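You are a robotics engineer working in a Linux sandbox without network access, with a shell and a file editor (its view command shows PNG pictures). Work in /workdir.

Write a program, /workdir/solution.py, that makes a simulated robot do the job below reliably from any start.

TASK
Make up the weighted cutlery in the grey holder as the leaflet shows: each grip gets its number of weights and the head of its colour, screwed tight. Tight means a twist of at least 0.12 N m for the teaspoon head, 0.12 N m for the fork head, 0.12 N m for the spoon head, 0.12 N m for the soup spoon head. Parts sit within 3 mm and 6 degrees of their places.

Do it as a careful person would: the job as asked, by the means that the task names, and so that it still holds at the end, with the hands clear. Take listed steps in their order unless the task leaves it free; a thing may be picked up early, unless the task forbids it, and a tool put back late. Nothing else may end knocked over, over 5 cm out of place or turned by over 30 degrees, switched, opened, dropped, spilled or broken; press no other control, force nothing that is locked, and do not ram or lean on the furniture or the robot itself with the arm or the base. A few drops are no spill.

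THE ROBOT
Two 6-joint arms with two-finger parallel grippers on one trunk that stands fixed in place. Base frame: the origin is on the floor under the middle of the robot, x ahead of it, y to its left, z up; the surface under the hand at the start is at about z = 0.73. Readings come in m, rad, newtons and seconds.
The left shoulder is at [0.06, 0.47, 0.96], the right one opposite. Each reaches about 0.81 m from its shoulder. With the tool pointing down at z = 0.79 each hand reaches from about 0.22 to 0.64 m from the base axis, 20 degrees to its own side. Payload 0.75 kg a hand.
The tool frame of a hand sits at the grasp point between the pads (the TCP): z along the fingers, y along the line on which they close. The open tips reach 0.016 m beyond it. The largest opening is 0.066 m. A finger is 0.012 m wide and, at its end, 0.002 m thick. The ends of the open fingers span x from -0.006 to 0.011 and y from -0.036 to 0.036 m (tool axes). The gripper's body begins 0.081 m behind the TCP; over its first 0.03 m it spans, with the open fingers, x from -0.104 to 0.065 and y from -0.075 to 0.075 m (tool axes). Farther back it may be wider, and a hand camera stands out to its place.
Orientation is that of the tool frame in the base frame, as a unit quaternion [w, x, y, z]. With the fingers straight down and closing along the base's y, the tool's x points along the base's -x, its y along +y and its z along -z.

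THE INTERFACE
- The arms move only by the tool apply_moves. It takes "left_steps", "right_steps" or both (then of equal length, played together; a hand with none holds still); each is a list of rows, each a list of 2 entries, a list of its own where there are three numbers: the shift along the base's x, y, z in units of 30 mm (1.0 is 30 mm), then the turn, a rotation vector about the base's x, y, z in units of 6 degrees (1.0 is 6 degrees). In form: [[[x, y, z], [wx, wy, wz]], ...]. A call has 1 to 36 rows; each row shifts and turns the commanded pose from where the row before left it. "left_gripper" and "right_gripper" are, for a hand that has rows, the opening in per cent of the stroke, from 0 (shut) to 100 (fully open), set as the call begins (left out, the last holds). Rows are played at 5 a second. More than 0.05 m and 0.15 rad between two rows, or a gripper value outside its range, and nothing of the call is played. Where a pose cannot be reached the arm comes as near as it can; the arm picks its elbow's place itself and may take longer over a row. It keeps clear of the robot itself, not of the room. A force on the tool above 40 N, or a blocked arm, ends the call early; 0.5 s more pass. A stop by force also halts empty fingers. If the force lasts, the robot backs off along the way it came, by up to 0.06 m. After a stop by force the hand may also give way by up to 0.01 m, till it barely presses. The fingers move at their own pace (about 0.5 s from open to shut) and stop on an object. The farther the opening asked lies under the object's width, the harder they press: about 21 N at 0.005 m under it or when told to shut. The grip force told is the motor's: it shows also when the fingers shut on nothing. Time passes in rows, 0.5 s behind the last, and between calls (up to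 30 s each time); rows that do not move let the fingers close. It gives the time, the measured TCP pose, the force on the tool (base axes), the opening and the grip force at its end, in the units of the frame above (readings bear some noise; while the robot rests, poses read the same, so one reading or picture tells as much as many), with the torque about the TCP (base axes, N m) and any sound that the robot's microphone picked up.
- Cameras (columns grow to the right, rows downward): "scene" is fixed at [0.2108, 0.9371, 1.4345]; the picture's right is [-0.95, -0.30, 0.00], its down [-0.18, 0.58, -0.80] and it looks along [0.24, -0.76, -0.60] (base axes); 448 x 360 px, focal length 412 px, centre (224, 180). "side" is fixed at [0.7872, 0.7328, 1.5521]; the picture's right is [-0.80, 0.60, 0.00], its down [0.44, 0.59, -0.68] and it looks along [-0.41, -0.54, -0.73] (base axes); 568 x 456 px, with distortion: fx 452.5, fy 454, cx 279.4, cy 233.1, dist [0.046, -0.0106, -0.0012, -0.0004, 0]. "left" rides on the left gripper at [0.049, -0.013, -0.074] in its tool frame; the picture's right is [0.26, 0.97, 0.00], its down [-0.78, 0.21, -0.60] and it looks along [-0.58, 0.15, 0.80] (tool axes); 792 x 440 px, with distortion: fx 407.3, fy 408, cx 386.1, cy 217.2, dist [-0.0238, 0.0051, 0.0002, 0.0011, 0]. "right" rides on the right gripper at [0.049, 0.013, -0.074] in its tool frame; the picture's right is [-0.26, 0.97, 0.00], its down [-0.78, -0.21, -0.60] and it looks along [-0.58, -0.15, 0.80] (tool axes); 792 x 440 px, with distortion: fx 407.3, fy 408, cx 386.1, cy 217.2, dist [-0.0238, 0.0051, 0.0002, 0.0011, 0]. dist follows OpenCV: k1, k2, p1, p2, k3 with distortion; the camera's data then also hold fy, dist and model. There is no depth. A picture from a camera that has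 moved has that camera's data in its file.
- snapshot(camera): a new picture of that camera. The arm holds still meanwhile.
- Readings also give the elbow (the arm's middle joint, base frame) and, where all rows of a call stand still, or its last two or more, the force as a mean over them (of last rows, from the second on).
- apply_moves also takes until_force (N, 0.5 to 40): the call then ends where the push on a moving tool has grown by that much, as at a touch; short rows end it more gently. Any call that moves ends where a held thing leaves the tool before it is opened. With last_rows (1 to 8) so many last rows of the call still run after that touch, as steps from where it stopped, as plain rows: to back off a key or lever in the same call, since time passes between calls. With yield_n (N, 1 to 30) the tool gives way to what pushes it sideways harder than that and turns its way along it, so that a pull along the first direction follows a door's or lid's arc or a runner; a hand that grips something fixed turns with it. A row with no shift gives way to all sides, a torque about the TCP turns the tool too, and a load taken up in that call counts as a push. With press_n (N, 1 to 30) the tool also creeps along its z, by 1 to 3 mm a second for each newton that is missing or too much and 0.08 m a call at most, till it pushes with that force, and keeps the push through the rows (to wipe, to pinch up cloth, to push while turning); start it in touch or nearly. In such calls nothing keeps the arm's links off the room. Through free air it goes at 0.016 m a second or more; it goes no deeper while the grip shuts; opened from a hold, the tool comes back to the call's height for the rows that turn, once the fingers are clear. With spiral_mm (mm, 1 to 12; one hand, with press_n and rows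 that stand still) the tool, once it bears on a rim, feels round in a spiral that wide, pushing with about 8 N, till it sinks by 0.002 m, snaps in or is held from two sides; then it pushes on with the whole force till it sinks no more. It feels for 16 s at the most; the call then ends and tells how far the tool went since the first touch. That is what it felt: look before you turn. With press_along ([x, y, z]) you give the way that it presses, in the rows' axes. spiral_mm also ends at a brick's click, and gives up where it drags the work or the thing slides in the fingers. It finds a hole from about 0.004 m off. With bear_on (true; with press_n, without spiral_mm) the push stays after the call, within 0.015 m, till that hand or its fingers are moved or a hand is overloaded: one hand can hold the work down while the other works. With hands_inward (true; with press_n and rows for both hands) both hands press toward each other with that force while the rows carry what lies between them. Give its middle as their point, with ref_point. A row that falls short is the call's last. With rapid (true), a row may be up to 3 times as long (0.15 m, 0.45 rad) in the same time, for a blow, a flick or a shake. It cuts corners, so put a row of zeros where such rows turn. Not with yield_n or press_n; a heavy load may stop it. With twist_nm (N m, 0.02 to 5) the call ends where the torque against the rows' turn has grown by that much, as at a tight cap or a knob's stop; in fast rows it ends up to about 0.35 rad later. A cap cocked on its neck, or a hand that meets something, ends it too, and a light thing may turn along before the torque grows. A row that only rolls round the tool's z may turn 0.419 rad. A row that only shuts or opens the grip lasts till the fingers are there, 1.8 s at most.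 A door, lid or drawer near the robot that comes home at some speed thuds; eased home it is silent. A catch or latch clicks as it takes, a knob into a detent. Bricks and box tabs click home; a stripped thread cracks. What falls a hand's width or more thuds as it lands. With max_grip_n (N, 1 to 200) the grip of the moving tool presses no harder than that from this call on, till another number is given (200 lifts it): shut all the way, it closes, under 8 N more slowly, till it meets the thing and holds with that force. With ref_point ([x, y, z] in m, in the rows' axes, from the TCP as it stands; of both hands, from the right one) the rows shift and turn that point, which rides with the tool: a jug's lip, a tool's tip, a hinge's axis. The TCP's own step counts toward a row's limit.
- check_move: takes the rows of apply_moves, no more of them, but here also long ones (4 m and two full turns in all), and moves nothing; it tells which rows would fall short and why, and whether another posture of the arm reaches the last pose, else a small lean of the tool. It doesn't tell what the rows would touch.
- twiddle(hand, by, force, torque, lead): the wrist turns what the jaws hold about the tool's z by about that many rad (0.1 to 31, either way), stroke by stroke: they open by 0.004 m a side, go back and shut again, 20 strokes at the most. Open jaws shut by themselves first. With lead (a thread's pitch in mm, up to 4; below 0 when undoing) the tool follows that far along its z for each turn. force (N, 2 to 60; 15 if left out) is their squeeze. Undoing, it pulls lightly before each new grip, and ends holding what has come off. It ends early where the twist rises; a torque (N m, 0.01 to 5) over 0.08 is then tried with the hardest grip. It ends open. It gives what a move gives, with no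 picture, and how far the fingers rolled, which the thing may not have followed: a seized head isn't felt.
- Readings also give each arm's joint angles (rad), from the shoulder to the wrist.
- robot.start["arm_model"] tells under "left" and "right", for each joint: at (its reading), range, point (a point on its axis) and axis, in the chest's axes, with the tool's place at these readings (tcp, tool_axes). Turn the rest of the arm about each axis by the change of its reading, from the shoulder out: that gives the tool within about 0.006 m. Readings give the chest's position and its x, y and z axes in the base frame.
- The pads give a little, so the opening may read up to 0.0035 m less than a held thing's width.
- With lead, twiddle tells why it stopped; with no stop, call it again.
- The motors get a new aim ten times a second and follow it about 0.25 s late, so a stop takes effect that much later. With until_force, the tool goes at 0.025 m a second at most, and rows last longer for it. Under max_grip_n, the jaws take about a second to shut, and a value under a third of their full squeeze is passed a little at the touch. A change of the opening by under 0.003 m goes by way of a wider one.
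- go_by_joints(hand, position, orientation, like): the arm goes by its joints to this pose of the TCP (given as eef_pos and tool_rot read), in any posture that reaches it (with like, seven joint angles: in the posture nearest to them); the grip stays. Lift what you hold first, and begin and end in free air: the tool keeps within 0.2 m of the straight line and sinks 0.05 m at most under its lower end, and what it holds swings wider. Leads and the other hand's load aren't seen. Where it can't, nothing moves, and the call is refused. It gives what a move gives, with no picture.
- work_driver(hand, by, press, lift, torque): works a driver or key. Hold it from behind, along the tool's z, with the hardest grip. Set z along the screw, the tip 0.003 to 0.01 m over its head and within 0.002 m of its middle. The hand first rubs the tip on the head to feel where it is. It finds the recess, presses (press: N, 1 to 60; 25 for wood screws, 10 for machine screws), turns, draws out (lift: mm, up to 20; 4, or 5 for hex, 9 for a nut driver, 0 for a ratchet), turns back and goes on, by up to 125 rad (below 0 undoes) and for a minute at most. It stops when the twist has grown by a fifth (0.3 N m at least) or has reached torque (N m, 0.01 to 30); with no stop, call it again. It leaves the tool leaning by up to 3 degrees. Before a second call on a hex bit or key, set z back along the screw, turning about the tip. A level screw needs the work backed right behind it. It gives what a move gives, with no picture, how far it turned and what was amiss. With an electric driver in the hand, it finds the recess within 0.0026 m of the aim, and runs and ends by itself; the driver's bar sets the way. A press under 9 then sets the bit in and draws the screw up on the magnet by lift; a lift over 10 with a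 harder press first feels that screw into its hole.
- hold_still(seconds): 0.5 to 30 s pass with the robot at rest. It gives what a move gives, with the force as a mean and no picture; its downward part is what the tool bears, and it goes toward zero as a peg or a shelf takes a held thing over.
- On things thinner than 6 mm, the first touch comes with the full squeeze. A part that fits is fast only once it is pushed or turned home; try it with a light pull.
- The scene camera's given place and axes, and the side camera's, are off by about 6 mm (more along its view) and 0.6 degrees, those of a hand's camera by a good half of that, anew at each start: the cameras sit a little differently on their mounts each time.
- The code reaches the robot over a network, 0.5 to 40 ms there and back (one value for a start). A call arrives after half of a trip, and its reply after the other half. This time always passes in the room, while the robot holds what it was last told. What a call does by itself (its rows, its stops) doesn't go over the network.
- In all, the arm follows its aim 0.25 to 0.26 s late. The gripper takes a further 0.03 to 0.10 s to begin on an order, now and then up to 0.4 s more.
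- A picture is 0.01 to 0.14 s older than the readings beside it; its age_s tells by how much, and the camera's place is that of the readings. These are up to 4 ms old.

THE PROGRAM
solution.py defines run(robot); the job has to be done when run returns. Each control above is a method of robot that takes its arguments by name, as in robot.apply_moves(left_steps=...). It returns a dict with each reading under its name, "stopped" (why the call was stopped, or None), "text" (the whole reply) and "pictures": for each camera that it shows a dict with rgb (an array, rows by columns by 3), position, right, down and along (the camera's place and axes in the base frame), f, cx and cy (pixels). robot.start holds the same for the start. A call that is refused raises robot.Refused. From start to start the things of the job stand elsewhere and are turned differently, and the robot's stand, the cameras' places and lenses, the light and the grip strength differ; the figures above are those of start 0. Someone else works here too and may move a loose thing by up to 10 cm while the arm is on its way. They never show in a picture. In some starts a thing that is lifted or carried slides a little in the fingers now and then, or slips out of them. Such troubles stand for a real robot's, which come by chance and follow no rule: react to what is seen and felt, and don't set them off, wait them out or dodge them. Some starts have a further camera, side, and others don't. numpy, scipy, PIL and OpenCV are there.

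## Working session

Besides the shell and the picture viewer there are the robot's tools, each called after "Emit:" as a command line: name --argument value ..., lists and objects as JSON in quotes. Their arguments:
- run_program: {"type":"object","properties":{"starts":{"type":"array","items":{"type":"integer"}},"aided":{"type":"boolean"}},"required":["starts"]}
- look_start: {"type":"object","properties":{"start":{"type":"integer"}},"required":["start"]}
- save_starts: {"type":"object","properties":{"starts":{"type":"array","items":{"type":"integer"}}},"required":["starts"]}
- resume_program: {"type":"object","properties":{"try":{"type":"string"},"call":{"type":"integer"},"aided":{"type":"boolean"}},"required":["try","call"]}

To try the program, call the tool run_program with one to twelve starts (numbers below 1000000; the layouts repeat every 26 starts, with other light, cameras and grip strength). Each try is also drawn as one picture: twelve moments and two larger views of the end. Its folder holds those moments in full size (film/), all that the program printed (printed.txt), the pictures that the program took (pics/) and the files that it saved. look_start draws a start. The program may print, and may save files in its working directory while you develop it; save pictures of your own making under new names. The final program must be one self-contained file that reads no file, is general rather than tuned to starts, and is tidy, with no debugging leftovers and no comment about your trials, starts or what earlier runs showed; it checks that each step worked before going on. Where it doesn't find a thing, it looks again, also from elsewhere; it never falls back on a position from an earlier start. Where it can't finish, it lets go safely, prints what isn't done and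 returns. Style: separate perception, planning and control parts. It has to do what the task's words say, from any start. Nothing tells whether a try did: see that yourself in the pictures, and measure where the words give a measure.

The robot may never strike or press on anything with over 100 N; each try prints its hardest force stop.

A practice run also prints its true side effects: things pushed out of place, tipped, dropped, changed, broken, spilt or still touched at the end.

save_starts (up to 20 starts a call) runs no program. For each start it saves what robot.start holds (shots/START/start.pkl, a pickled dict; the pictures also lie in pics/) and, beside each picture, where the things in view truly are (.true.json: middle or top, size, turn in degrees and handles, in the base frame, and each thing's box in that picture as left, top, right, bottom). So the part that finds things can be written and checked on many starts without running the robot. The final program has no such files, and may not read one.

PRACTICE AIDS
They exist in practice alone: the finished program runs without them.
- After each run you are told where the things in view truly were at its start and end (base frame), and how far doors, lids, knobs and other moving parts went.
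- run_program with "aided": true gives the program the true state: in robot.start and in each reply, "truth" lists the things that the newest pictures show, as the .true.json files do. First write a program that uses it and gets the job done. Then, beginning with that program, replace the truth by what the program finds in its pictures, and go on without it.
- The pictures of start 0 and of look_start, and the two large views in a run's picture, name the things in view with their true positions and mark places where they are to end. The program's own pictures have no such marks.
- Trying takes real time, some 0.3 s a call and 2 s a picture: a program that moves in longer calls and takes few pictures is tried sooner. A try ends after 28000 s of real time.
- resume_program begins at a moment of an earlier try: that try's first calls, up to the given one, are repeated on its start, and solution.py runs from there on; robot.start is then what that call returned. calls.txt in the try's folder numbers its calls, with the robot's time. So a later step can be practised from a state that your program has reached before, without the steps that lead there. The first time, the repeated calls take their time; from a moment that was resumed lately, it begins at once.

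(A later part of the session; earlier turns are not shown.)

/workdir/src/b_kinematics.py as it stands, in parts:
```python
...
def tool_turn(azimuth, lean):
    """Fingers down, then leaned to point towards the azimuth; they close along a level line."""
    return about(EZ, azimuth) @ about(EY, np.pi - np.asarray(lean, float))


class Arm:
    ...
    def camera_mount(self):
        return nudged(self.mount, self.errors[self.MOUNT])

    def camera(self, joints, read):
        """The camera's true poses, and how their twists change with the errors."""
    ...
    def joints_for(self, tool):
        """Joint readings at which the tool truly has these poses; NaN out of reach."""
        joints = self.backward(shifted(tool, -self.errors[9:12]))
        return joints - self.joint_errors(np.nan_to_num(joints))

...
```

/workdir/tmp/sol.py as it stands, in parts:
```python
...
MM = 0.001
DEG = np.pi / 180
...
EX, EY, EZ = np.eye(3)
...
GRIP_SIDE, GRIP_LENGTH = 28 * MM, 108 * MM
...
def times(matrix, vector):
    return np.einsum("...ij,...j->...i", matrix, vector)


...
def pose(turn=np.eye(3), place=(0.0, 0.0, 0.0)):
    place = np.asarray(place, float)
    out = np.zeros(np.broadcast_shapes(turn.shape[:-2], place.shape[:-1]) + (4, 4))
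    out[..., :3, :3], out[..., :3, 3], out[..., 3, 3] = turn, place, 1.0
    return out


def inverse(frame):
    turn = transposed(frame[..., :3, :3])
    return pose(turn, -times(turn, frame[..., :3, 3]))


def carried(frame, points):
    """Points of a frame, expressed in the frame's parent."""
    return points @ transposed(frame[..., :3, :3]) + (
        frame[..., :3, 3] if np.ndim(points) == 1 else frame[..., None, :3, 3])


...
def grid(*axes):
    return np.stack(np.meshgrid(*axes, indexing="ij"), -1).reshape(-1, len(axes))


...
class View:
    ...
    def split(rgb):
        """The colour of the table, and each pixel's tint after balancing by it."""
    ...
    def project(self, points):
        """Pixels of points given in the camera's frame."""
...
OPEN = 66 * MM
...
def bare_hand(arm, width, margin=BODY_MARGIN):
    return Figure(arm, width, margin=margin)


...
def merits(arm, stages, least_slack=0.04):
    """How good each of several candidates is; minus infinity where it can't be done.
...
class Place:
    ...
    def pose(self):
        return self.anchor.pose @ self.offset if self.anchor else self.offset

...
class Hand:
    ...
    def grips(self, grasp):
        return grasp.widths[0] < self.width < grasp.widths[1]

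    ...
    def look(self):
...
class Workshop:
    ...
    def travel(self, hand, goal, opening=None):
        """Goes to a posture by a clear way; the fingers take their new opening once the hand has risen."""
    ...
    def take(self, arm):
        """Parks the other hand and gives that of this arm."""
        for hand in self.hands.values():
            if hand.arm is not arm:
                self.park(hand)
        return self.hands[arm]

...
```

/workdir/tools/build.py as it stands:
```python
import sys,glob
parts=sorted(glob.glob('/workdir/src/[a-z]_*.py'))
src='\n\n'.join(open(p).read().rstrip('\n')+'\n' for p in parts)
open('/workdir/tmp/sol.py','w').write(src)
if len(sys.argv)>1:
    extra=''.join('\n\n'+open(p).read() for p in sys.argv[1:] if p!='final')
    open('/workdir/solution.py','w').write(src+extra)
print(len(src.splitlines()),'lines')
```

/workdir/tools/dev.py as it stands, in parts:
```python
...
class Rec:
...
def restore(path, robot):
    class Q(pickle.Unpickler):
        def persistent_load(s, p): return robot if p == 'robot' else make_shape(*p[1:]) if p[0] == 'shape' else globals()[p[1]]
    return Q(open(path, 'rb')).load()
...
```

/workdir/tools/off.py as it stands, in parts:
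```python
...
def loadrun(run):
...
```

```bash
cd /workdir && cat src/d_world.py
```

```text
# ======================================================================================
# Perception: the things on the table and the arms' errors, estimated together
# ======================================================================================

Sighting = namedtuple("Sighting", "view thing relative weights target")
JITTER = np.r_[np.full(3, 0.07 * DEG), np.full(3, 0.35 * MM)]
SIGHTING_FLOOR = np.r_[np.full(3, 0.1 * DEG), np.full(3, 0.15 * MM)]
HALF_WIDTH = {"grip": GRIP_SIDE / 2, "weight": WEIGHT_RADIUS, "head": COLLAR_RADIUS}


def freedom(tilt, yaw, level, height):
    """A spread for a twist, given in degrees and mm."""
    return np.array([tilt * DEG, tilt * DEG, yaw * DEG, level * MM, level * MM, height * MM])


class Thing:
    """Something on the table. Its pose may depart from the first guess by about its spread."""

    def __init__(self, kind, colour, frame, spread=None):
        self.kind, self.colour, self.shape = kind, colour, make_shape(kind, colour)
        self.pose = self.guess = frame
        self.spread = self.resting_spread() if spread is None else spread
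        self.seated = False
        self.end_known = kind != "grip" or self.upright
        self.misses = 0

    def __str__(self):
        return f"{self.colour} {self.kind}"

    @property
    def upright(self):
        return self.pose[2, 2] > 0.8

    @property
    def middle(self):
        return carried(self.pose, self.shape.middle)

    def frames(self):
        """The thing's pose and, for a lying one that looks the same either way, that pose end for end."""
        flipped = self.pose @ pose(about(EX, np.pi), 2 * self.shape.middle)
        return [self.pose] + [flipped] * (not self.upright and (self.kind == "weight" or not self.end_known))

    def cone(self, view):
        """The direction of the thing from a camera and the angle within which it lies."""
        offset = self.middle - view.camera[:3, 3]
        return unit(offset), np.arcsin(min((self.shape.radius + 5 * MM) / np.linalg.norm(offset), 1.0))

    def overlaps(self, other, view):
        (own, own_angle), (their, their_angle) = self.cone(view), other.cone(view)
        return own @ their > np.cos(own_angle + their_angle)

    def may_show_in(self, view):
        place = carried(inverse(view.camera), self.middle)
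        return place[2] > 0 and view.contains(view.project(place),
                                              -view.focal[0] * self.shape.radius / max(place[2], 0.02))

    def resting_spread(self):
        if not self.upright:
            return freedom(6 if self.kind == "head" else 1, 60, 100, 3)
        if self.kind == "head":
            return freedom(0.7, 0.1, 100, 5)
        return freedom(0.1, 0.1 if self.kind == "weight" else 60, 100, 0.15)

    def loose_spread(self):
        """How far the thing may seem off in one picture, through the camera's errors and its own."""
        return np.minimum(self.spread + freedom(0.7, 0, 3, 2), freedom(10, 15, 8, 4))


def postures(kind):
    """Ways in which a thing can rest on the table: its turn and the height of its middle."""
    middle = make_shape(kind, "wood").middle[2]
    yaws = {"grip": np.arange(0, 90, 22.5), "rack": np.arange(-90, 90, 7.5)}.get(kind, [0])
    standing = [(about(EZ, yaw * DEG), middle + base) for yaw in yaws for base in (0, PLATE_TOP)[:1 + (kind == "head")]]
    yaws = {"grip": np.arange(0, 180, 10), "head": np.arange(0, 360, 30), "weight": np.arange(0, 180, 30)}
    return standing + [(about(EZ, yaw * DEG) @ about(EY, np.pi / 2), HALF_WIDTH[kind])
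                       for yaw in yaws.get(kind, [])]


def head_on(grip, gap=0.0):
    """The head of a grip, that far from home."""
    head = Thing("head", grip.colour, grip.pose @ pose(place=EZ * (HEAD_SEAT + gap)),
                 freedom(1.5, 0.1, 2, 3))
    head.seated = True
    return head


def silhouette(view, things, tint):
    """The pixels that these things cover with a tint."""
    mask, back = np.zeros(view.tints.shape, np.uint8), inverse(view.camera)
    for points in (carried(back @ thing.pose, corners) for thing in things
                   for corners, own in thing.shape.pieces if own == tint):
        if points[:, 2].min() > 0.01:
            hull = cv2.convexHull(np.round(view.project(points) * 4).astype(np.int32))
            cv2.fillConvexPoly(mask, hull, 1, shift=2)
    return mask


def blobs(mask, least):
    """The pixel lists of a mask's larger patches, largest first."""
    mask = cv2.morphologyEx(mask.astype(np.uint8), cv2.MORPH_OPEN, np.ones((3, 3), np.uint8))
    count, labels, stats, _ = cv2.connectedComponentsWithStats(mask, connectivity=4)
    order = [k for k in np.argsort(-stats[:, 4]) if k > 0 and stats[k, 4] >= least]
    return [cv2.findNonZero((labels == k).astype(np.uint8)).reshape(-1, 2) for k in order]


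def holder_guesses(view):
    """Poses of the holder that pairs of its coloured labels suggest."""
    labels = []
    for colour in RECIPE:
        for pixels in blobs(cv2.dilate((view.tints == TINT[colour]).astype(np.uint8), np.ones((3, 3))), 150):
            points = view.on_level(pixels, TABLE_Z + PLATE_TOP)[:, :2].astype(np.float32)
            middle, sides, _ = cv2.minAreaRect(points)
            if 45 * MM < max(sides) < 75 * MM and 11 * MM < min(sides) < 26 * MM:
                labels.append((label_place(colour)[:2], np.array(middle)))
    guesses = []
    for own, seen in labels:
        for own_other, seen_other in labels:
            gap = own[1] - own_other[1]
            if gap > 0 and abs(np.linalg.norm(seen - seen_other) / gap - 1) < 0.15:
                turn = about(EZ, heading(seen - seen_other) - np.pi / 2)
                place = (seen + seen_other - turn[:2, :2] @ (own + own_other)) / 2
                guesses.append((gap, pose(turn, [*place, TABLE_Z])))
    return [frame for _, frame in sorted(guesses, key=lambda guess: -guess[0])[:3]]


def raised_points(views):
    """Places of distinct marks that two views agree on and that lie above the table."""
    finder, matcher = cv2.SIFT_create(700), cv2.BFMatcher()
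    marks = []
    for view in views:
        keys, descriptors = finder.detectAndCompute(cv2.cvtColor(view.rgb, cv2.COLOR_RGB2GRAY), None)
        if len(keys) > 10:
            rays = unit(view.rays(np.array([key.pt for key in keys]))) @ view.camera[:3, :3].T
            marks.append((view.camera[:3, 3], rays, descriptors))
    points = [np.zeros((0, 3))]
    for index, (eye, rays, descriptors) in enumerate(marks):
        for other_eye, other_rays, other_descriptors in marks[:index]:
            pairs = [(best.queryIdx, best.trainIdx) for best, second
                     in matcher.knnMatch(descriptors, other_descriptors, 2) if best.distance < 0.8 * second.distance]
            pairs = np.array(pairs, int).reshape(-1, 2)
            a, b = rays[pairs[:, 0]], other_rays[pairs[:, 1]]
            normal = np.cross(a, b)
            square = np.sum(normal ** 2, 1) + 1e-12
            found = eye + a * (np.sum(np.cross(other_eye - eye, b) * normal, 1) / square)[:, None]
            points.append(found[(np.abs(unit(normal) @ (other_eye - eye)) < 4 * MM) & (square > 0.03)])
    points = np.concatenate(points)
    low, high = np.r_[TABLE_AREA[0], TABLE_Z + 0.045], np.r_[TABLE_AREA[1] + [0.15, 0], TABLE_Z + 0.3]
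    return points[np.all((points > low) & (points < high), 1)]


def find_leaflet(views):
    """The corners of the standing leaflet, on the safe side, from the marks printed on it."""
    points = raised_points(views)
    if len(points) < 30:
        return None
    turns = about(EZ, np.arange(-45, 45.1, 1.0) * DEG) @ about(EY, LEAFLET_LEAN)
    depths = np.sort(turns[..., 0] @ points.T)
    counts = np.array([np.searchsorted(row, row + 8 * MM) - np.arange(len(row)) for row in depths])
    best, start = np.unravel_index(counts.argmax(), counts.shape)
    normal, across, upward = turns[best].T
    sheet = points[np.abs(points @ normal - depths[best, start] - 4 * MM) < 5 * MM]
    if len(sheet) < 30:
        return None
    foot = sheet.mean(0) - upward * (sheet[:, 2].mean() - TABLE_Z) / upward[2]
    first, last = np.percentile((sheet - foot) @ across, [1, 99])
    ends = min(first - 0.02, last - LEAFLET_SIZE[0]), max(last + 0.02, first + LEAFLET_SIZE[0])
    return foot + grid(ends, [0, LEAFLET_SIZE[1]]) @ np.array([across, upward])


class World:
    """All that the pictures have shown."""

    def __init__(self, arms):
        self.arms = arms
        self.things, self.sightings = [], []
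        self.holder = self.leaflet = None

    def loose(self, kind, colour=None):
        return [t for t in self.things if t.kind == kind and colour in (None, t.colour) and not t.seated]

    def replace(self, old, new):
        """Old sightings stay with the old record, where they still tell about the arms."""
        self.things = [t for t in self.things if t is not old] + ([new] if new else [])

    def hiding(self, view, thing, apart, held):
        """The solids that may hide a thing in a view, in the camera's frame, and their tints."""
        back = inverse(view.camera)
        others = [t for t in [*self.things, *held] if t is not thing and t is not apart and t.overlaps(thing, view)]
        solids = [view.finger_solids()] + [planes_in(back @ t.pose, t.shape.solids) for t in others]
        tints = [np.full(len(solids[0]), DARK)] + [t.shape.tints for t in others]
        return np.concatenate(solids), np.concatenate(tints)

    def fit(self, thing, views, search, spread=None, apart=None, held=()):
        sights = [(view, view.camera, self.hiding(view, thing, apart, held)) for view in views]
        return Fit(thing.shape, thing.pose, thing.loose_spread() if spread is None else spread, sights, search)

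    def record(self, view, thing, fit, index=0):
        weights, target = fit.evidence(index)
        turn = np.kron(np.eye(2), view.camera[:3, :3])
        white = np.linalg.inv(np.linalg.cholesky(np.eye(6) + (weights * SIGHTING_FLOOR ** 2) @ weights.T))
        self.sightings = [s for s in self.sightings if s.view is not view or s.thing is not thing]
        self.sightings.append(Sighting(view, thing, inverse(view.camera) @ fit.pose,
                                       white @ weights @ turn, white @ target))

    def track(self, view, search=5 * MM, held=()):
        """Looks for the known things where they should be; returns the fits of those that were."""
        found = {}
        for thing in self.things:
            if thing.may_show_in(view):
                fit = self.fit(thing, [view], search, held=held)
                if fit.convincing:
                    self.record(view, thing, fit)
                    thing.misses, found[thing] = 0, fit
                elif fit.expected.sum() >= 20 and fit.quality < 0.25:
                    thing.misses += 1
        return found

    def update(self, views, held=()):
        """Takes in new views; gives the things that were seen again, and those that are new."""
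        seen = {thing for view in views for thing in self.track(view, held=held)}
        self.solve()
        self.place_cameras(views)
        self.things = [t for t in self.things if t.misses < 2 or t.seated or t.kind not in HALF_WIDTH]
        new = [] if held else self.discover(views)
        if new:
            self.solve()
        return seen, new

    def measure(self, view, thing):
        """Fits a loose part afresh in a close view; gives its record, a new one if it has shifted, or None."""
        yaws = (0, -30, 30) if thing.kind == "grip" and thing.upright else (0,)
        trials = [Thing(thing.kind, thing.colour, nudged(thing.pose, freedom(0, yaw, 0, 0))) for yaw in yaws]
        spread = np.minimum(thing.resting_spread() + freedom(0.3, 0, 0, 1), freedom(8, 20, 12, 4))
        fits = [self.fit(trial, [view], search, spread, apart=thing)
                for trial, search in [(trials[0], 3 * MM)] + [(trial, 10 * MM) for trial in trials]]
        fit = fits[0] if fits[0].quality > 0.8 else max(fits, key=lambda fit: fit.quality)
        if not fit.convincing:
            return None
        ends = np.array([0.0, 2 * thing.shape.middle[2]])[:, None] * EZ
        shift = np.linalg.norm((carried(fit.pose, ends) - carried(thing.pose, ends))[:, :2], axis=1).max()
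        yaw = abs(difference(fit.pose, thing.pose)[2]) * (thing.kind == "grip")
        if shift > 3.5 * MM or yaw > 6 * DEG:
            moved = Thing(thing.kind, thing.colour,
                          nudged(thing.guess, difference(fit.pose, thing.guess) * [0, 0, 1, 1, 1, 0]))
            moved.pose, moved.end_known = fit.pose, thing.end_known
            self.replace(thing, moved)
            thing = moved
        self.record(view, thing, fit)
        return thing

    def present_pose(self, view, thing, spread, held=()):
        """Where a thing that has some play is in this very view, or None if it can't be made out."""
        fit = self.fit(thing, [view], 5 * MM, spread, held=held)
        return fit.pose if fit.convincing else None

    def head_gap(self, view, grip):
        """A grip's head as a view from the side shows it, and how far it is from home, or None for that."""
        trials = [head_on(grip, share * THREAD_LENGTH) for share in (0.0, 0.5, 1.0)]
        fit = max((self.fit(head, [view], 4 * MM, freedom(1.5, 0.1, 2, 2)) for head in trials),
                  key=lambda fit: fit.quality)
        if not fit.convincing:
            return trials[-1], None
        gap = (inverse(trials[0].pose) @ fit.pose)[2, 3]
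        return head_on(grip, gap), gap

    def held_pose(self, view, thing, expected):
        """Where a held part is in the tool frame, as seen near where it is expected, or None."""
        camera = view.arm.camera_mount()
        probe = Thing(thing.kind, thing.colour, view.camera @ inverse(camera) @ expected)
        sights = [(view, camera, self.hiding(view, probe, None, ()))]
        best = None
        for tilt, shift, search in ((2, 1.2, 2), (6, 4, 5), (15, 10, 12)):
            spread = np.r_[np.array([0.7, tilt, 0.7]) * DEG, np.array([shift, 0.7, shift]) * MM]
            fit = Fit(thing.shape, expected, spread, sights, search * MM)
            if best is None or fit.matched.sum() > best.matched.sum() + 2:
                best = fit
            if best.quality >= 0.8:
                break
        return best.pose if best.convincing else None

    def find_bore(self, grip, views):
        """Turns the record of a lying grip so that its z points to the end with the bore, if that shows."""
        ring, evidence = lathe([(1, 0)], 12), 0.0
        for view, (height, sign) in itertools.product(views, ((0, -1), (GRIP_LENGTH, 1))):
            placed = inverse(view.camera) @ grip.pose
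            places = carried(placed, np.r_[6 * MM * ring, 11.5 * MM * ring] + EZ * height)
            pixels, facing = view.project(places), -sign * placed[:3, 2] @ unit(places[0])
            solids = self.hiding(view, grip, None, ())[0]
            hidden = np.any(ray_depths(places / places[:, 2:], solids) < places[:, 2:])
            if facing > 0.3 and view.contains(pixels).all() and not hidden:
                inner, outer = view.sample(view.rgb, pixels[None])[0].max(1).reshape(2, -1).astype(float)
                darkness = np.percentile(inner, 25) / (np.median(outer) + 1)
                evidence += sign * np.clip(0.8 - darkness, -0.15, 0.4) * facing
        if abs(evidence) > 0.06:
            turned = Thing("grip", grip.colour, grip.frames()[int(evidence < 0)])
            turned.end_known = True
            self.replace(grip, turned)

    def sight_holder(self, view):
        """Finds the holder in a view by its labels, however far off the camera still is."""
        for frame in holder_guesses(view):
            candidate = Thing("holder", "grey", frame)
            fit = self.fit(candidate, [view], 8 * MM, freedom(4, 4, 20, 20), apart=self.holder)
            if fit.convincing and fit.matched.sum() >= 80:
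                if self.holder is None:
                    self.holder = candidate
                    self.things.append(candidate)
                self.record(view, self.holder, fit)
                return True
        return False

    def behind_leaflet(self, view, point):
        if self.leaflet is None:
            return False
        corner, eye = self.leaflet[0], view.camera[:3, 3]
        sides = np.c_[self.leaflet[1] - corner, self.leaflet[2] - corner, eye - point]
        shares = np.linalg.solve(sides, eye - corner)
        return bool(np.all((shares > 0) & (shares < 1)))

    def candidates(self, view, pixels, tint):
        """The things and postures whose silhouettes best match a patch of a tint."""
        kinds = [("rack", "wood")] * (tint == WOOD) + [("weight", "brass")] * (tint == GOLD)
        done = [(t.kind, t.colour) for t in self.things if t.seated]
        kinds += [(kind, colour) for kind in ("grip", "head") for colour in RECIPE
                  if TINT[colour] == tint and (kind, colour) not in done]
        ranked = []
        for kind, colour in kinds:
            shape = make_shape(kind, colour)
            for turn, height in postures(kind):
                middle = view.on_level(pixels.mean(0), TABLE_Z + height)
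                inside = np.all((middle[:2] > TABLE_AREA[0]) & (middle[:2] < TABLE_AREA[1]))
                if inside and not self.behind_leaflet(view, middle):
                    thing = Thing(kind, colour, pose(turn, middle - turn @ shape.middle))
                    mask = silhouette(view, [thing], tint)
                    shared = np.count_nonzero(mask[pixels[:, 1], pixels[:, 0]])
                    overlap = shared / (cv2.countNonZero(mask) + len(pixels) - shared)
                    ranked.append((overlap + 0.1 * thing.upright, thing))
        ranked.sort(key=lambda entry: -entry[0])
        return [thing for overlap, thing in ranked[:4] if overlap > 0.55]

    def discover(self, views, agreement=0.62):
        """Adds things for the coloured patches that no known thing accounts for."""
        found = []
        for view in views:
            for tint in (WOOD, RED, GREEN, BLUE, GOLD):
                if tint == WOOD and self.loose("rack"):
                    continue
                known = cv2.dilate(silhouette(view, self.things, tint), np.ones((7, 7)))
                for pixels in blobs((view.tints == tint) & (known == 0), 1500 if tint == WOOD else 70):
                    thing = self.identify(self.candidates(view, pixels, tint), view, views, agreement)
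                    found += [thing] if thing else []
        return found

    def identify(self, candidates, source, views, agreement):
        """Keeps the candidate that the views bear out best, if they agree on it well enough."""
        trials = []
        for thing in candidates:
            spread = np.minimum(thing.spread, freedom(6, 20, 15, 5))
            first = self.fit(thing, [source], 7 * MM, spread)
            if first.quality >= 0.55 and first.matched.sum() >= 8:
                thing.pose = first.pose
                showing = [view for view in views if view is source or thing.may_show_in(view)]
                trials.append((thing, showing, self.fit(thing, showing, 6 * MM, spread)))
        if not trials:
            return None
        thing, views, fit = max(trials, key=lambda trial: trial[2].quality + 0.05 * trial[0].upright)
        thing.pose = fit.pose
        views = [view for view, count in zip(views, fit.expected) if count >= 12]
        singles = [self.fit(thing, [view], 5 * MM) for view in views]
        good = [single.convincing for single in singles]
        sure = sum(good) >= 2 and np.mean(good) >= 0.6 or good == [True] and singles[0].beyond_doubt
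        if not sure or fit.quality < agreement:
            return None
        if thing.kind != "weight":
            self.things = [t for t in self.things if t not in self.loose(thing.kind, thing.colour)]
        self.things.append(thing)
        for view, single in zip(views, singles):
            if single.convincing:
                self.record(view, thing, single)
        return thing

    def review(self, views, agreement=0.65):
        """Strikes out the parts that the views, taken together, do not bear out."""
        for thing in self.loose("weight") + self.loose("grip") + self.loose("head"):
            showing = [view for view in views if thing.may_show_in(view)]
            if showing and self.fit(thing, showing, 2 * MM).quality < agreement:
                self.replace(thing, None)
                self.sightings = [s for s in self.sightings if s.thing is not thing]

    def solve(self, rounds=2):
        """Adjusts the arms' errors, each view's jitter and the things' poses to all sightings."""
        if not self.sightings:
            return
        views = list(dict.fromkeys(s.view for s in self.sightings))
        things = list(dict.fromkeys(s.thing for s in self.sightings))
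        arms = list(self.arms.values())
        by_view = np.array([views.index(s.view) for s in self.sightings])
        by_thing = np.array([things.index(s.thing) for s in self.sightings])
        by_arm = np.array([arms.index(s.view.arm) for s in self.sightings])
        relative, weights, target = (np.array([s[k] for s in self.sightings]) for k in (2, 3, 4))
        first_thing = 18 * len(arms) + 6 * len(views)
        columns = np.c_[18 * by_arm[:, None] + np.arange(18), 18 * len(arms) + 6 * by_view[:, None] + np.arange(6),
                        first_thing + 6 * by_thing[:, None] + np.arange(6)]
        spreads = np.concatenate([JITTER] * len(views) + [t.spread for t in things])
        prior = sparse.block_diag([arm.information for arm in arms] + [sparse.diags(spreads ** -2.0)], "csr")
        for _ in range(rounds):
            cameras, slopes = (part[by_view] for part in self.place_cameras(views))
            poses = np.array([t.pose for t in things])[by_thing]
            misfit = times(weights, difference(inverse(cameras) @ poses, relative)) - target
            on_thing = weights @ np.kron(np.eye(2), transposed(cameras[:, :3, :3]))
            on_view = -on_thing
            on_view[..., :3] += on_thing[..., 3:] @ cross_matrix(poses[:, :3, 3] - cameras[:, :3, 3])
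            trust = (1 + np.sum(misfit ** 2, 1) / 16) ** -0.5
            entries = np.concatenate([on_view @ slopes, on_view, on_thing], 2) * trust[:, None, None]
            table = sparse.csr_matrix((entries.ravel(), np.repeat(columns, 6, 0).ravel(),
                                       np.arange(0, entries.size + 1, 30)), (misfit.size, prior.shape[0]))
            drift = np.concatenate([arm.errors - arm.prior for arm in arms] + [view.jitter for view in views]
                                   + [difference(t.pose, t.guess) for t in things])
            pull = table.T @ (misfit * trust[:, None]).ravel() + prior @ drift
            step = -spsolve((table.T @ table + prior).tocsc(), pull)
            for arm, change in zip(arms, step[:18 * len(arms)].reshape(-1, 18)):
                arm.errors = arm.errors + change
            for view, change in zip(views, step[18 * len(arms):first_thing].reshape(-1, 6)):
                view.jitter = view.jitter + change
            for thing, change in zip(things, step[first_thing:].reshape(-1, 6)):
                thing.pose = nudged(thing.pose, change)
        self.place_cameras(views)

    def place_cameras(self, views):
        """Brings the views' camera poses up to date; returns them and their slopes in the arms' errors."""
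        cameras, slopes = np.zeros((len(views), 4, 4)), np.zeros((len(views), 6, 18))
        for arm in self.arms.values():
            own = [k for k, view in enumerate(views) if view.arm is arm]
            if own:
                cameras[own], slopes[own] = arm.camera(np.array([views[k].joints for k in own]),
                                                       np.array([views[k].read for k in own]))
        cameras = nudged(cameras, np.array([view.jitter for view in views]))
        for view, camera in zip(views, cameras):
            view.camera = camera
        return cameras, slopes

    def calibrate(self, views):
        """Learns the arms' errors from the holder alone; says whether each arm has seen it."""
        seen = [view for view in views if self.sight_holder(view)]
        self.solve(25)
        self.place_cameras(views)
        return all(any(view.arm is arm for view in seen) for arm in self.arms.values())

    def take_stock(self, views):
        """Finds all things in a series of views, in two passes; the first sharpens the cameras' poses."""
        for agreement in (0.0, 0.62):
            self.discover(views, agreement)
            for view in views:
                self.track(view, 7 * MM)
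            self.solve(6)
            self.place_cameras(views)
            if not agreement:
                self.review(views)
```

```bash
cd /workdir && ls runs/ | tail -12; grep -n "SETBACK\|STOP\|dropped\|MISSING" runs/021_start20/notes.txt | cut -c1-200 | head -50
```

```text
019_start3
019_start4
019_start5
020_start2
021_start11
021_start12
021_start2
021_start20
021_start23
021_start3
021_start4
021_start5
91:[219] dropped 0
109:[256] SETBACK the brass weight does not go in None
110:[256] SETBACK there is no place for the brass weight None
111:[256] SETBACK there is no place for the brass weight None
112:[256] SETBACK there is no place for the brass weight None
```

```bash
cd /workdir && sed -n 78,115p runs/021_start20/notes.txt | cut -c1-220; echo; grep -n "" runs/021_start2/notes.txt | sed -n '/\[25[0-9]\]/,/\[27[5-9]\]/p' | cut -c1-220 | head -30
```

```text
[196] down [-0.3   0.05 -0.14  0.2   0.64 -0.76] [9.4, 9.2, -1.0]
[197] open []
[199] confirm red grip True [ 0.13  0.34 -0.34 -0.28 -0.02 -0.46]
[199] CHECKPOINT grip4
[199] PLAN brass weight [0.39 0.44] left lean 10 direct
[205] arrive [ 0.27  0.09 -0.05  0.29 -0.75  1.23]
[207] pick brass weight [ 0.3  -0.08 -0.2   1.29 -0.42  0.62] width 0.0147
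[209] held [ 0.18 -0.16  0.1   0.74 -0.14 -1.36]
[213] held [-0.44 -0.59  0.08 -0.09  0.13  0.12]
[213] anchor [-0.02  0.02 -0.41  0.01  0.02 -0.19] [-0.02  0.02 -0.02  0.13 -0.01 -0.11]
[214] arrive [ 0.22  0.2   0.22  0.68  0.42 10.18]
[217] in 0.5663 0.5708 [-0.34  0.35 -5.43] [0.47 1.2  0.22] [-3.6, 1.8, -0.4]
[218] open []
[219] dropped 0
[220] CHECKPOINT weight_yellow1
[220] PLAN brass weight [0.72 0.32] left lean 30 direct
[224] arrive [-0.2   0.27  0.03  4.46 -0.41  1.62]
[227] pick brass weight [-0.09  1.94  0.5  -1.96  4.26 -5.72] width 0.0146
[229] held [-0.6   3.73  0.35  0.63  0.07 -1.2 ]
[233] held [-0.17  3.56  0.1   0.68 -0.22 -0.74]
[233] anchor [ 0.04  0.   -0.03 -0.02 -0.02  0.07] [ 0.01  0.01  0.    0.06  0.05 -0.17]
[234] arrive [ 0.29 -0.27  0.01  1.47  1.37 11.29]
[239] in 0.5617 4.678 [ 0.01 -3.41 -1.32] [-1.16  1.89  1.29] [-5.9, 4.0, 13.8]
[242] held [-0.05 -0.39 -0.02 -0.11  0.18  0.21]
[242] anchor [ 0.18  0.02  0.3   0.4  -0.38 -0.07] [-0.04 -0.02  0.01 -0.27 -0.09 -0.21]
[243] arrive [ 0.56 -0.23 -0.21 -1.   -0.37 11.78]
[247] in 0.6389 6.345 [ 7.01 -4.48  0.34] [-0.35 -0.61  0.52] [1.4, 0.3, 14.0]
[250] held [-0.26 -0.21  0.19 -0.35  0.03  0.64]
[250] anchor [ 0.1   0.03 -0.05  0.01 -0.37 -0.03] [-0.01  0.   -0.01  0.03  0.09 -0.17]
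[251] arrive [ 0.42 -0.26 -0.21  0.88  0.68  8.69]
[255] in 0.2712 4.448 [ 0.6  -0.62 -1.55] [-0.27  0.87  0.73] [-2.2, 2.6, 11.6]
[256] SETBACK the brass weight does not go in None
[256] SETBACK there is no place for the brass weight None
[256] SETBACK there is no place for the brass weight None
[256] SETBACK there is no place for the brass weight None

104:[250] CHECKPOINT weight_yellow1
105:[250] PLAN brass weight [0.38 0.13] left lean 20 direct
106:[255] arrive [ 0.29  0.32  0.44 -0.89 -1.62  0.51]
107:[257] pick brass weight [ 0.8  -0.16 -0.29  1.17 -0.18 -0.02] width 0.015
108:[259] held [ 0.04 -1.18  0.04  0.51 -0.22 -1.23]
109:[263] held [-0.36  0.85  0.19  0.31  0.06 -0.16]
110:[263] anchor [-0.04 -0.01  0.07 -0.11  0.06  0.02] [-0.03  0.04  0.   -0.02 -0.17  0.21]
111:[264] arrive [ 0.44  0.26  0.11 -2.34  1.07 10.47]
112:[267] in 0.3249 -0.04649 [-0.39  1.08 -6.05] [ 0.94  0.21 -0.13] [-1.5, 0.8, 5.7]
113:[268] open []
114:[269] dropped 0.0046
115:[270] STOP stopped in row 6 (left hand): the held thing left the tool; the commanded pose is now the measured one
116:[271] SETBACK the hand was stopped [0.52 0.07 0.89]
117:[277] MISSING 1 ['grey holder', 'yellow head', 'wood rack', 'blue head', 'red head', 'green head', 'yellow grip', 'green grip', 'blue grip', 'red grip'] 8
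```

```bash
cd /workdir && cat tmp/v1.py tools/off.py | head -80; grep -h "dropped" runs/021_*/notes.txt | awk '{printf "%s ", $3}'
```

```text
from off import *
run=sys.argv[1]; calls=[int(a) for a in sys.argv[2:]]
L,X=loadrun(run)
calls=[max(k for k in range(1,c+1) if L[k]['call']=='snapshot') for c in calls]
sheet([pic(L[c])[1]['rgb'] for c in calls],2 if len(calls)<7 else 3,'/workdir/tmp/v.png',1 if len(calls)<7 else 0.75,calls); print(calls)
import sys,os,time; sys.path.insert(0,'/workdir/tools'); sys.path.insert(0,'/workdir/tmp')
os.system('python3 /workdir/tools/build.py >/dev/null')
from lib import *
import sol as S
from sol import *
np.set_printoptions(precision=2,suppress=True,linewidth=200)
def baviews():
    V,X=pickle.load(open('/workdir/tmp/ba_004_start22.pkl','rb'))
    st=load(22); arms={h:Arm(h,st) for h in HANDS}; out=[]
    for v in V:
        w=View(arms[v['h']],v['d'],v['p']); w.true=pose(v['Rt'],v['tt']); w.nobs=v['nobs']; out.append(w)
    return arms,out,V[0]['d']['truth']
def draw(view,cam,items,sc=1,im=None):
    im=cv2.resize(view.rgb,None,fx=sc,fy=sc,interpolation=cv2.INTER_CUBIC) if im is None else im
    for shape,P in items:
        _,px,n,_=outline(view,shape,inverse(cam)@P)
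        for a in px: 
            x,y=((a+.5)*sc-.5).round().astype(int); im[max(y-1,0):y+1,max(x-1,0):x+1]=(255,0,255)
    return im
def crop(view,cam,P,shape,half=60,sc=4,items=None):
    c=view.project(carried(inverse(cam)@P,shape.middle)); im=draw(view,cam,items or [(shape,P)],sc)
    im=np.pad(im,((half*sc,)*2,(half*sc,)*2,(0,0))); x,y=(np.clip(c,0,view.size-1)*sc).astype(int)
    return im[y:y+2*half*sc,x:x+2*half*sc]
def fing(view): return (view.finger_solids(),np.full(4,DARK))
def compare(w,T,verbose=False):
    out=[]; used=set()
    for t in T:
        k=t['name'].split()[-1]; c=np.array(t['centre'])
        if k not in('grip','weight','head'): continue
        def cen(x): return carried(x.pose,EZ*{'grip':GRIP_LENGTH,'weight':WEIGHT_LENGTH,'head':t['size'][2]}[k]/2)
        L=[x for x in w.things if x.kind==k]
        x=min(L,key=lambda x:np.linalg.norm(cen(x)-c)) if L else None
        if x is None or np.linalg.norm(cen(x)-c)>.02: out.append(f'MISSING {t["name"]} {c}'); continue
        d=(cen(x)-c)*1000; y=wrapped(heading(x.pose[:3,0])/DEG-t['yaw'],90) if k=='grip' else 0
        if verbose or np.abs(d).max()>1.5 or abs(y)>3: out.append(f'{x} {d.round(1)} yaw {y:.0f}')
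    n={k:len([x for x in w.things if x.kind==k]) for k in('grip','weight','head','rack','holder')}
    return f'{list(n.values())} lying {[str(x) for x in w.things if not x.upright]} '+'; '.join(out)
def loadrun(run):
    d=f'/workdir/runs/{run}'; L=pickle.load(open(d+'/log.pkl','rb')); last={}
    files=sorted((f for f in glob.glob(d+'/pics/*.png') if not os.path.basename(f).startswith('000')),key=lambda f:int(os.path.basename(f).split('_')[0]))
    n=sum(p['rgb'] is None for l in L for p in l['pictures'].values()); files=iter(files[max(len(files)-n,0):])
    for i,l in enumerate(L):
        for c,p in l['pictures'].items():
            if p['rgb'] is not None: p['rgb']=cv2.imdecode(p['rgb'],1)
            else: p['file']=next(files,None)
        last={**last,**l}; L[i]=last
    return L,pickle.load(open(d+'/extra.pkl','rb'))
def pic(l):
    (c,p),=l['pictures'].items()
    if p['rgb'] is None: p['rgb']=np.array(Image.open(p['file']).convert('RGB'))
    return c,p
def runviews(run,n=None):
    L,X=loadrun(run); arms={h:Arm(h,L[0]) for h in HANDS}; V=[]
    for i,l in enumerate(L):
        if l['call']=='snapshot' and (n is None or len(V)<n):
            c,p=pic(l); v=View(arms[c],l,p); v.call=i; V.append(v)
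    return L,X,arms,V
def devload():
    exec(open('/workdir/tools/dev.py').read(), S.__dict__); S.note=lambda *a: print(*a)
def ck(run,name):
    if not hasattr(S,'restore'): devload()
    return S.restore(f'/workdir/runs/{run}/ck_{name}.pkl',None)
def surveyed(run,n=16):
    L,X,arms,V=runviews(run,n); w=World(arms); w.leaflet=X['leaflet']
    cams,err=pickle.load(open(f'/workdir/tmp/cams_{run}.pkl','rb'))
    for h in HANDS: arms[h].errors=err[h]
    for v,c in zip(V,cams): v.camera=c
    return L,X,w,V
U = np.r_[[1 / DEG] * 3, [1000] * 3]
0 0 0.0274 0.0001 0 0 0 0 0.0001 0 0 0.0001 0 0.0001 0.0046 0 0.0281 0 0 0 0.0327 0 0 0 0 0 0.027 0.0002 0 0.0272 0 0.0272 0 0.0001 0.0002 0.0001 0 0 0.0001 0 0.0002 0.0001 0.0268 
```

```bash
cd /workdir && sed -n 1,200p src/c_vision.py
```

```text
# ======================================================================================
# Perception: pictures, outlines and their fit
# ======================================================================================

LIGHT, DARK, RED, GOLD, GREEN, BLUE, WOOD = range(7)
TINT = {"yellow": GOLD, "green": GREEN, "blue": BLUE, "red": RED, "brass": GOLD, "wood": WOOD}
LABEL_X, LABEL_HALF = -34.1 * MM, np.array([8.2, 29.5, 0]) * MM


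def socket_place(colour):
    """The middle of a socket's floor in the holder's frame."""
    return np.array([0.0, (1.5 - list(RECIPE).index(colour)) * SOCKET_PITCH, PLATE_TOP])


def label_place(colour):
    return socket_place(colour) + EX * LABEL_X


class Shape:
    """A thing's look: convex pieces, each with a tint, and coarse solids that hide what is behind."""

    def __init__(self, pieces):
        self.pieces = pieces
        slabs = np.array([EX, EY, EZ, unit(EX + EY), unit(EX - EY), EZ])
        normals = np.r_[slabs, -slabs]
        self.solids = np.array([np.c_[normals, -(corners @ normals.T).max(0)] for corners, _ in pieces])
        self.tints = np.array([tint for _, tint in pieces])
        corners = np.concatenate([corners for corners, _ in pieces])
        self.middle = (corners.min(0) + corners.max(0)) / 2
        self.radius = np.linalg.norm(corners - self.middle, axis=1).max()


@functools.cache
def make_shape(kind, colour):
    if kind == "grip":
        half = GRIP_SIDE / 2
        return Shape([(rounded_box([-half, -half, 0], [half, half, GRIP_LENGTH], 5 * MM), TINT[colour])])
    if kind == "weight":
        r, h, c = WEIGHT_RADIUS, WEIGHT_LENGTH, 1 * MM
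        return Shape([(lathe([(r - c, 0), (r, c), (r, h - c), (r - c, h)]), GOLD)])
    if kind == "head":
        r = COLLAR_RADIUS
        collar = lathe([(r, STUB_LENGTH), (r, COLLAR_TOP), (r / 2, COLLAR_TOP + 4 * MM)])
        stub = lathe([(STUB_RADIUS - MM, 0), (STUB_RADIUS, MM), (STUB_RADIUS, STUB_LENGTH)])
        return Shape([(collar, TINT[colour]), (stub, TINT[colour])])
    if kind == "rack":
        return Shape([(box(RACK_SIZE * [-0.5, -0.5, 0], RACK_SIZE * [0.5, 0.5, 1]), WOOD)])
    pieces = [(box([-11.8, side * 131.7, 0], [11.8, side * 153.7, 3]) * MM, DARK) for side in (-1, 1)]
    pieces += [(box([-45.3, y, 0], [27.65, y + 87.8, 6.3]) * MM, DARK) for y in (-131.7, -43.9, 43.9)]
    for name in RECIPE:
        half = SOCKET_SIDE / 2
        pieces += [(socket_place(name) + box([-half, -half, 0], [half, half, SOCKET_RIM - PLATE_TOP]), DARK),
                   (label_place(name) + box(-LABEL_HALF, LABEL_HALF), TINT[name])]
    return Shape(pieces)


def planes_in(frame, solids):
    """Solids given in a frame, expressed in the frame's parent."""
    normals = solids[..., :3] @ frame[:3, :3].T
    return np.concatenate([normals, solids[..., 3:] - normals @ frame[:3, 3:]], -1)


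def ray_depths(rays, solids):
    """For rays (x, y, 1) from the camera: the depth at which each enters each solid, or infinity."""
    planes = solids.transpose(1, 0, 2).astype(np.float32)
    slope = planes[..., :3] @ rays.T.astype(np.float32) + np.float32(1e-12)
    depth = -planes[..., 3:] / slope
    enter, leave = np.where(slope < 0, depth, 0).max(0), np.where(slope > 0, depth, np.inf).min(0)
    return np.where(enter <= leave, enter, np.inf).T


class View:
    """One picture of a hand camera, split into tints, with the arm's readings at that moment."""

    def __init__(self, arm, reading, picture):
        self.arm = arm
        self.joints = joints_read(reading, arm.hand)
        self.read = pose(camera_axes(picture) @ arm.mount[:3, :3].T, reading[arm.hand + "_eef_pos"])
        self.width = reading[arm.hand + "_grip_width"]
        self.focal = np.array([picture["f"], picture.get("fy", picture["f"])])
        self.centre = np.array([picture["cx"], picture["cy"]])
        self.distortion = np.array(picture.get("dist", np.zeros(5)), float)
        self.rgb = np.ascontiguousarray(picture["rgb"])
        self.size = np.array(self.rgb.shape[1::-1])
        self.white, self.tints = self.split(self.rgb)
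        self.fingers = np.array([faces(corners) for corners in finger_bodies(self.width)])
        self.jitter = np.zeros(6)
        self.camera = arm.true_pose(self.joints, self.read) @ arm.camera_mount()

    @staticmethod
    def split(rgb):
        """The colour of the table, and each pixel's tint after balancing by it."""
        image = cv2.GaussianBlur(rgb, (0, 0), 0.6).astype(np.float32)
        sample = image[::4, ::4].reshape(-1, 3)
        plain = sample[sample.min(1) >= 0.7 * sample.max(1)]
        white = np.median(plain[plain.max(1) >= 0.6 * np.percentile(plain.max(1), 95)], 0) + 1
        hue, saturation, value = cv2.split(cv2.cvtColor(image / white, cv2.COLOR_RGB2HSV))
        tints = np.where(value < 0.47, DARK, LIGHT).astype(np.uint8)
        lit = saturation * value > 0.05
        for tint, low, high, least in ((RED, 0, 16, 0.42), (RED, 340, 360, 0.42), (WOOD, 22, 39, 0.25),
                                       (GOLD, 36, 62, 0.54), (GREEN, 100, 165, 0.34), (BLUE, 200, 245, 0.42)):
            tints[lit & (hue >= low) & (hue <= high) & (saturation > least)] = tint
        return white, tints

    def drop_picture(self):
        self.rgb = self.tints = None

    def local(self, frame):
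        """A pose as the arm's model has to aim at it, near where this picture was taken."""
        modelled = self.arm.true_pose(self.joints, self.read) @ self.arm.camera_mount()
        return modelled @ inverse(self.camera) @ frame

    def project(self, points):
        """Pixels of points given in the camera's frame."""
        depth = np.maximum(points[..., 2], 1e-3)
        x, y = points[..., 0] / depth, points[..., 1] / depth
        k1, k2, p1, p2, _ = self.distortion
        square = np.minimum(x * x + y * y, 4.0)
        scale = 1 + square * (k1 + k2 * square) + 2 * (p2 * x + p1 * y)
        return np.stack([x * scale + p2 * square, y * scale + p1 * square], -1) * self.focal + self.centre

    def rays(self, pixels):
        rays = np.concatenate([(pixels - self.centre) / self.focal, np.ones_like(pixels[..., :1])], -1)
        for _ in range(3):
            rays[..., :2] += (pixels - self.project(rays)) / self.focal
        return rays

    def on_level(self, pixels, z):
        """Where the rays through these pixels meet a level plane."""
        rays, eye = self.rays(np.asarray(pixels, float)) @ self.camera[:3, :3].T, self.camera[:3, 3]
        return eye + rays * (z - eye[2]) / np.minimum(rays[..., 2:], -0.02)

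    def contains(self, pixels, border=3):
        return np.all((pixels >= border) & (pixels <= self.size - 1 - border), -1)

    def sample(self, image, pixels, how=cv2.INTER_LINEAR):
        return cv2.remap(image, pixels.astype(np.float32), None, how, borderMode=cv2.BORDER_REPLICATE)

    def finger_solids(self):
        return planes_in(inverse(self.arm.camera_mount()), self.fingers)

    def free_of_fingers(self):
        """A mask of the pixels that are well clear of the fingers."""
        coarse = grid(np.arange(0, self.size[1], 8.0), np.arange(0, self.size[0], 8.0))[:, ::-1] + 4
        free = np.isinf(ray_depths(self.rays(coarse), self.finger_solids())).all(1)
        free = cv2.erode(free.reshape(-1, len(range(0, self.size[0], 8))).astype(np.uint8), np.ones((5, 5)))
        return cv2.resize(free, None, fx=8, fy=8, interpolation=cv2.INTER_NEAREST)

    def sharpened(self, pixels, normals, offsets):
        """Edge offsets along the normals, refined to the middle of the step in colour."""
        steps = np.arange(-2.5, 2.6, 0.5)
        for _ in range(2):
            line = pixels[:, None] + (offsets[:, None] + steps)[..., None] * normals[:, None]
            profile = self.sample(self.rgb, line).astype(float)
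            rise = np.einsum("nsc,nc->ns", np.diff(profile, axis=1), profile[:, -1] - profile[:, 0])
            rise = np.maximum(rise, 0) ** 1.5 + 1e-9
            offsets = offsets + rise @ (steps[1:] - 0.25) / rise.sum(1)
        return offsets

    def edges(self, pixels, normals, tints, reach):
        """Along each normal, the nearest place where the tint ends, and whether there is one."""
        steps = np.arange(-reach - 2, reach + 3)
        line = pixels[:, None] + steps[:, None] * normals[:, None]
        seen = self.sample(self.tints, line, cv2.INTER_NEAREST)
        inside = seen == tints[:, None]
        outside = ~inside & self.contains(line, 0)
        ends = inside[:, :-3] & inside[:, 1:-2] & outside[:, 2:-1] & outside[:, 3:]
        places = steps[1:-2] + 0.5
        nearest = np.where(ends, np.abs(places), np.inf).argmin(1)
        return self.sharpened(pixels, normals, places[nearest]), ends.any(1)


def outline(view, shape, placed):
    """Points on the outlines of a shape placed in the camera's frame: place, pixel, normal, piece."""
    found = []
    for index, (corners, _) in enumerate(shape.pieces):
        points = carried(placed, corners)
        if points[:, 2].min() < 0.01:
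            continue
        flat = points[:, :2] / points[:, 2:] * view.focal
        order = cv2.convexHull(flat.astype(np.float32), returnPoints=False).ravel()
        run = np.r_[0, np.cumsum(np.linalg.norm(np.roll(flat[order], -1, 0) - flat[order], axis=1))]
        if run[-1] < 12:
            continue
        at = np.arange(1.0, run[-1], np.clip(run[-1] / 70, 3.0, 9.0))
        side = np.searchsorted(run, at, "right") - 1
        start, end = points[order[side]], points[np.roll(order, -1)[side]]
        share = ((at - run[side]) / (run[side + 1] - run[side]))[:, None]
        share = share * start[:, 2:] / (share * start[:, 2:] + (1 - share) * end[:, 2:])
        found.append(np.c_[start + share * (end - start), end - start, np.full(len(at), index)])
    found = np.concatenate(found) if found else np.zeros((0, 7))
    pixels = view.project(found[:, :3])
    found, pixels = found[view.contains(pixels)], pixels[view.contains(pixels)]
    along = unit(view.project(found[:, :3] + 1e-4 * unit(found[:, 3:6])) - pixels)
    return found[:, :3], pixels, along[:, ::-1] * [1, -1], found[:, 6].astype(int)


def pixel_slopes(view, places, normals, origin):
    """How pixels move along their normals when the points are nudged about an origin."""
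    pull = np.c_[normals * view.focal, -np.sum(normals * view.focal * places[:, :2], 1) / places[:, 2]]
```

```bash
cd /workdir && grep -n "CHECKPOINT" runs/021_start12/notes.txt | tr '\n' ' '; sed -n 1,144p src/b_kinematics.py | grep -n "def \|^[A-Z_]* =" ; grep -n -A12 "def tool_turn" src/*.py; cat > tmp/t15.py <<'E'
from off import *
L,X=loadrun('021_start20')
for i in range(221,228):
    l=L[i]; print(i,l['call'],np.array(l['left_eef_pos'])*1000,l['left_joint angles'],l['left_force'],l['left_grip_width'], np.array(l['kw'].get('left_steps',[[[0,0,0],[0,0,0]]])).sum(0).ravel()*[30,30,30,6,6,6])
E
./py tmp/t15.py
```

```text
1:[35] CHECKPOINT survey 30:[106] CHECKPOINT grip1 41:[129] CHECKPOINT grip2 52:[150] CHECKPOINT grip3 63:[173] CHECKPOINT grip4 74:[196] CHECKPOINT weight_yellow1 85:[218] CHECKPOINT weight_green1 96:[240] CHECKPOINT weight_green2 109:[268] CHECKPOINT weight_blue1 120:[289] CHECKPOINT weight_blue2 131:[313] CHECKPOINT weight_blue3 142:[333] CHECKPOINT weight_red1 153:[358] CHECKPOINT weight_red2 164:[378] CHECKPOINT weight_red3 175:[400] CHECKPOINT weight_red4 187:[426] CHECKPOINT on_green 219:[498] CHECKPOINT head_green 240:[549] CHECKPOINT on_yellow 268:[619] CHECKPOINT head_yellow 280:[641] CHECKPOINT on_blue 311:[702] CHECKPOINT head_blue 323:[727] CHECKPOINT on_red 372:[836] CHECKPOINT head_red 5:FINGER_END = 15.5 * MM
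6:PAD_X = 3.5 * MM
9:def finger_bodies(width):
17:def tool_turn(azimuth, lean):
33:    def __init__(self, hand, start):
51:    def chain(self, joints):
67:    def forward(self, joints):
70:    def loads(self, joints):
78:    def joint_errors(self, joints):
83:    def true_pose(self, joints, read=None):
88:    def camera_mount(self):
91:    def camera(self, joints, read):
104:    def backward(self, tool):
119:    def joints_for(self, tool):
124:    def slack(self, joints):
131:def camera_axes(picture):
136:def joints_read(reading, hand):
140:def pose_read(reading, hand):
src/b_kinematics.py:17:def tool_turn(azimuth, lean):
src/b_kinematics.py-18-    """Fingers down, then leaned to point towards the azimuth; they close along a level line."""
src/b_kinematics.py-19-    return about(EZ, azimuth) @ about(EY, np.pi - np.asarray(lean, float))
src/b_kinematics.py-20-
src/b_kinematics.py-21-
src/b_kinematics.py-22-class Arm:
src/b_kinematics.py-23-    """One arm: its nominal chain, and what the pictures have shown about how it departs from it.
src/b_kinematics.py-24-
src/b_kinematics.py-25-    errors holds six joint offsets, the sag of the three pitch joints under their load, a shift of
src/b_kinematics.py-26-    the shoulder, and the turn and shift of the camera on its mount.
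src/b_kinematics.py-27-    """
src/b_kinematics.py-28-
src/b_kinematics.py-29-    SPREAD = np.r_[np.array([1.5, 0.8, 1.0, 4.0, 1.0, 4.0, 0.05, 0.3, 0.6]) * DEG,
221 apply_moves [703.  333.1 889.3] [0.227, 0.838, 0.0, 0.916, -0.077, 0.866, 0.091] [1.0, 0.8, 1.5] 0.034 [178.86 209.14 -27.52  -5.63 -18.91  19.34]
222 apply_moves [703.4 325.1 791.8] [0.239, 0.976, 0.0, 0.99, -0.094, 0.649, 0.12] [0.6, 0.0, 0.8] 0.034 [  -0.75   -5.41 -100.07   -0.33    0.09   -0.59]
223 snapshot [703.4 325.1 791.8] [0.239, 0.976, 0.0, 0.99, -0.094, 0.649, 0.12] [0.6, 0.0, 0.8] 0.034 [0 0 0 0 0 0]
224 apply_moves [728.5 322.3 757.7] [0.23, 1.161, 0.0, 0.733, -0.073, 0.719, 0.096] [3.9, -0.6, 0.6] 0.034 [ 26.64  -1.07 -29.49  -0.18  -0.62   0.32]
225 apply_moves [723.9 324.2 752.4] [0.23, 1.161, 0.0, 0.744, -0.077, 0.73, 0.105] [3.3, 0.0, -0.2] 0.034 [-3.8   0.46 -2.36  0.04  1.29  0.19]
226 apply_moves [722.5 324.8 750.2] [0.229, 1.161, 0.0, 0.752, -0.068, 0.726, 0.099] [4.7, -1.6, 1.9] 0.0341 [-0.71 -0.92 -0.34 -0.4   0.25  0.16]
227 apply_moves [722.1 327.1 750.3] [0.225, 1.159, 0.0, 0.75, -0.068, 0.731, 0.098] [-2.6, 0.7, 1.6] 0.0146 [0. 0. 0. 0. 0. 0.]
```

```bash
cd /workdir && sed -n 1,16p src/b_kinematics.py; grep -h " pick " runs/02[01]_*/notes.txt runs/019*/notes.txt | python3 -c "
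import sys,re,numpy as np
R=[]
for l in sys.stdin:
    m=re.search(r'pick (\w+) (\w+) \[(.*)\]',l); v=np.array(m.group(3).split(),float); R.append((m.group(2),v))
for k in ('grip','weight','head'):
    V=np.array([v for n,v in R if n==k]); print(k,len(V),'xy',np.percentile(np.linalg.norm(V[:,3:5],axis=1),[50,90,97,100]).round(1),'z',np.percentile(V[:,5],[0,3,10,50,90,97,100]).round(1))
"; grep -h "\] in " runs/02[01]_*/notes.txt runs/019*/notes.txt | awk '{print $3,$4}' | python3 -c "
import sys,numpy as np
V=np.loadtxt(sys.stdin); print(len(V),np.percentile(V,[0,10,50,90,97,100],axis=0).round(2).T)"
cat > tmp/bore.py <<'E'
def run(robot):
    robot = Rec(robot)
    job = restore('/workdir/runs/021_start12/ck_weight_red4.pkl', robot)[0]
    for colour, grip in job.grips.items():
        mouth = carried(grip.pose, EZ * GRIP_LENGTH)
        best = None
        for arm in job.arms:
            az, lean = grid(np.arange(0, 360, 15) * DEG, np.array([-22, -28, -35]) * DEG).T
            turns = tool_turn(az, lean)
            tools = pose(turns, mouth + EZ * 0.125 - times(turns, arm.camera_mount()[:3, 3]))
            sc = merits(arm, [(job.room, bare_hand(arm, OPEN), tools, 8 * MM)])
            k = sc.argmax()
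            if best is None or sc[k] > best[0]: best = (sc[k], arm, tools[k])
        print(colour, best[0], best[1].hand)
        hand = job.take(best[1])
        job.travel(hand, best[1].joints_for(best[2]), OPEN)
        v = hand.look()
        px = v.project(carried(inverse(v.camera), mouth)); print(px, (v.camera[:3, 3] - mouth) / MM)
        x, y = px.astype(int)
        cv2.imwrite(f'bore_{colour}.png', cv2.resize(np.pad(v.rgb, ((60, 60), (60, 60), (0, 0)))[y:y + 120, x:x + 120, ::-1], None, fx=4, fy=4, interpolation=cv2.INTER_CUBIC))
E
python3 tools/build.py tools/dev.py tmp/bore.py && python3 -c "
import sys; sys.path.insert(0,'tools'); from off import *
for l in (20,-20):
    t=tool_turn(0.,l*DEG); print(t@np.array([-0.58,0.15,0.8]))"
```

```text
# ======================================================================================
# Kinematics
# ======================================================================================

FINGER_END = 15.5 * MM
PAD_X = 3.5 * MM


def finger_bodies(width):
    """Corners of the convex pieces of both fingers in the tool frame, at an opening."""
    blade = np.array([[x, y, FINGER_END] for x in (-0.5 * MM, 9 * MM) for y in (0, 2 * MM)]
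                     + [[x, y, -47 * MM] for x in (-23 * MM, 22 * MM) for y in (4.5 * MM, 28 * MM)])
    knuckle = box(np.array([-29, 6.5, -72]) * MM, np.array([29, 30, -47]) * MM)
    return [(piece + EY * width / 2) * [1, side, 1] for piece in (blade, knuckle) for side in (-1, 1)]


grip 51 xy [1.1 2.4 2.7 3.2] z [-2.8 -2.4 -1.7 -0.   1.   1.5  1.8]
weight 63 xy [1.2 2.  2.4 4.7] z [-5.7 -3.2 -2.2 -0.1  0.7  1.1  1.2]
head 23 xy [1.1 2.  2.5 3.3] z [-5.3 -3.2 -1.9 -0.8  0.4  0.6  0.7]
136 [[ 0.07  0.25  0.62  1.96  2.65  2.9 ]
 [-7.64 -1.89  0.06  1.15  1.94  6.34]]
2264 lines
[ 0.82  0.15 -0.55]
[ 0.27  0.15 -0.95]
```

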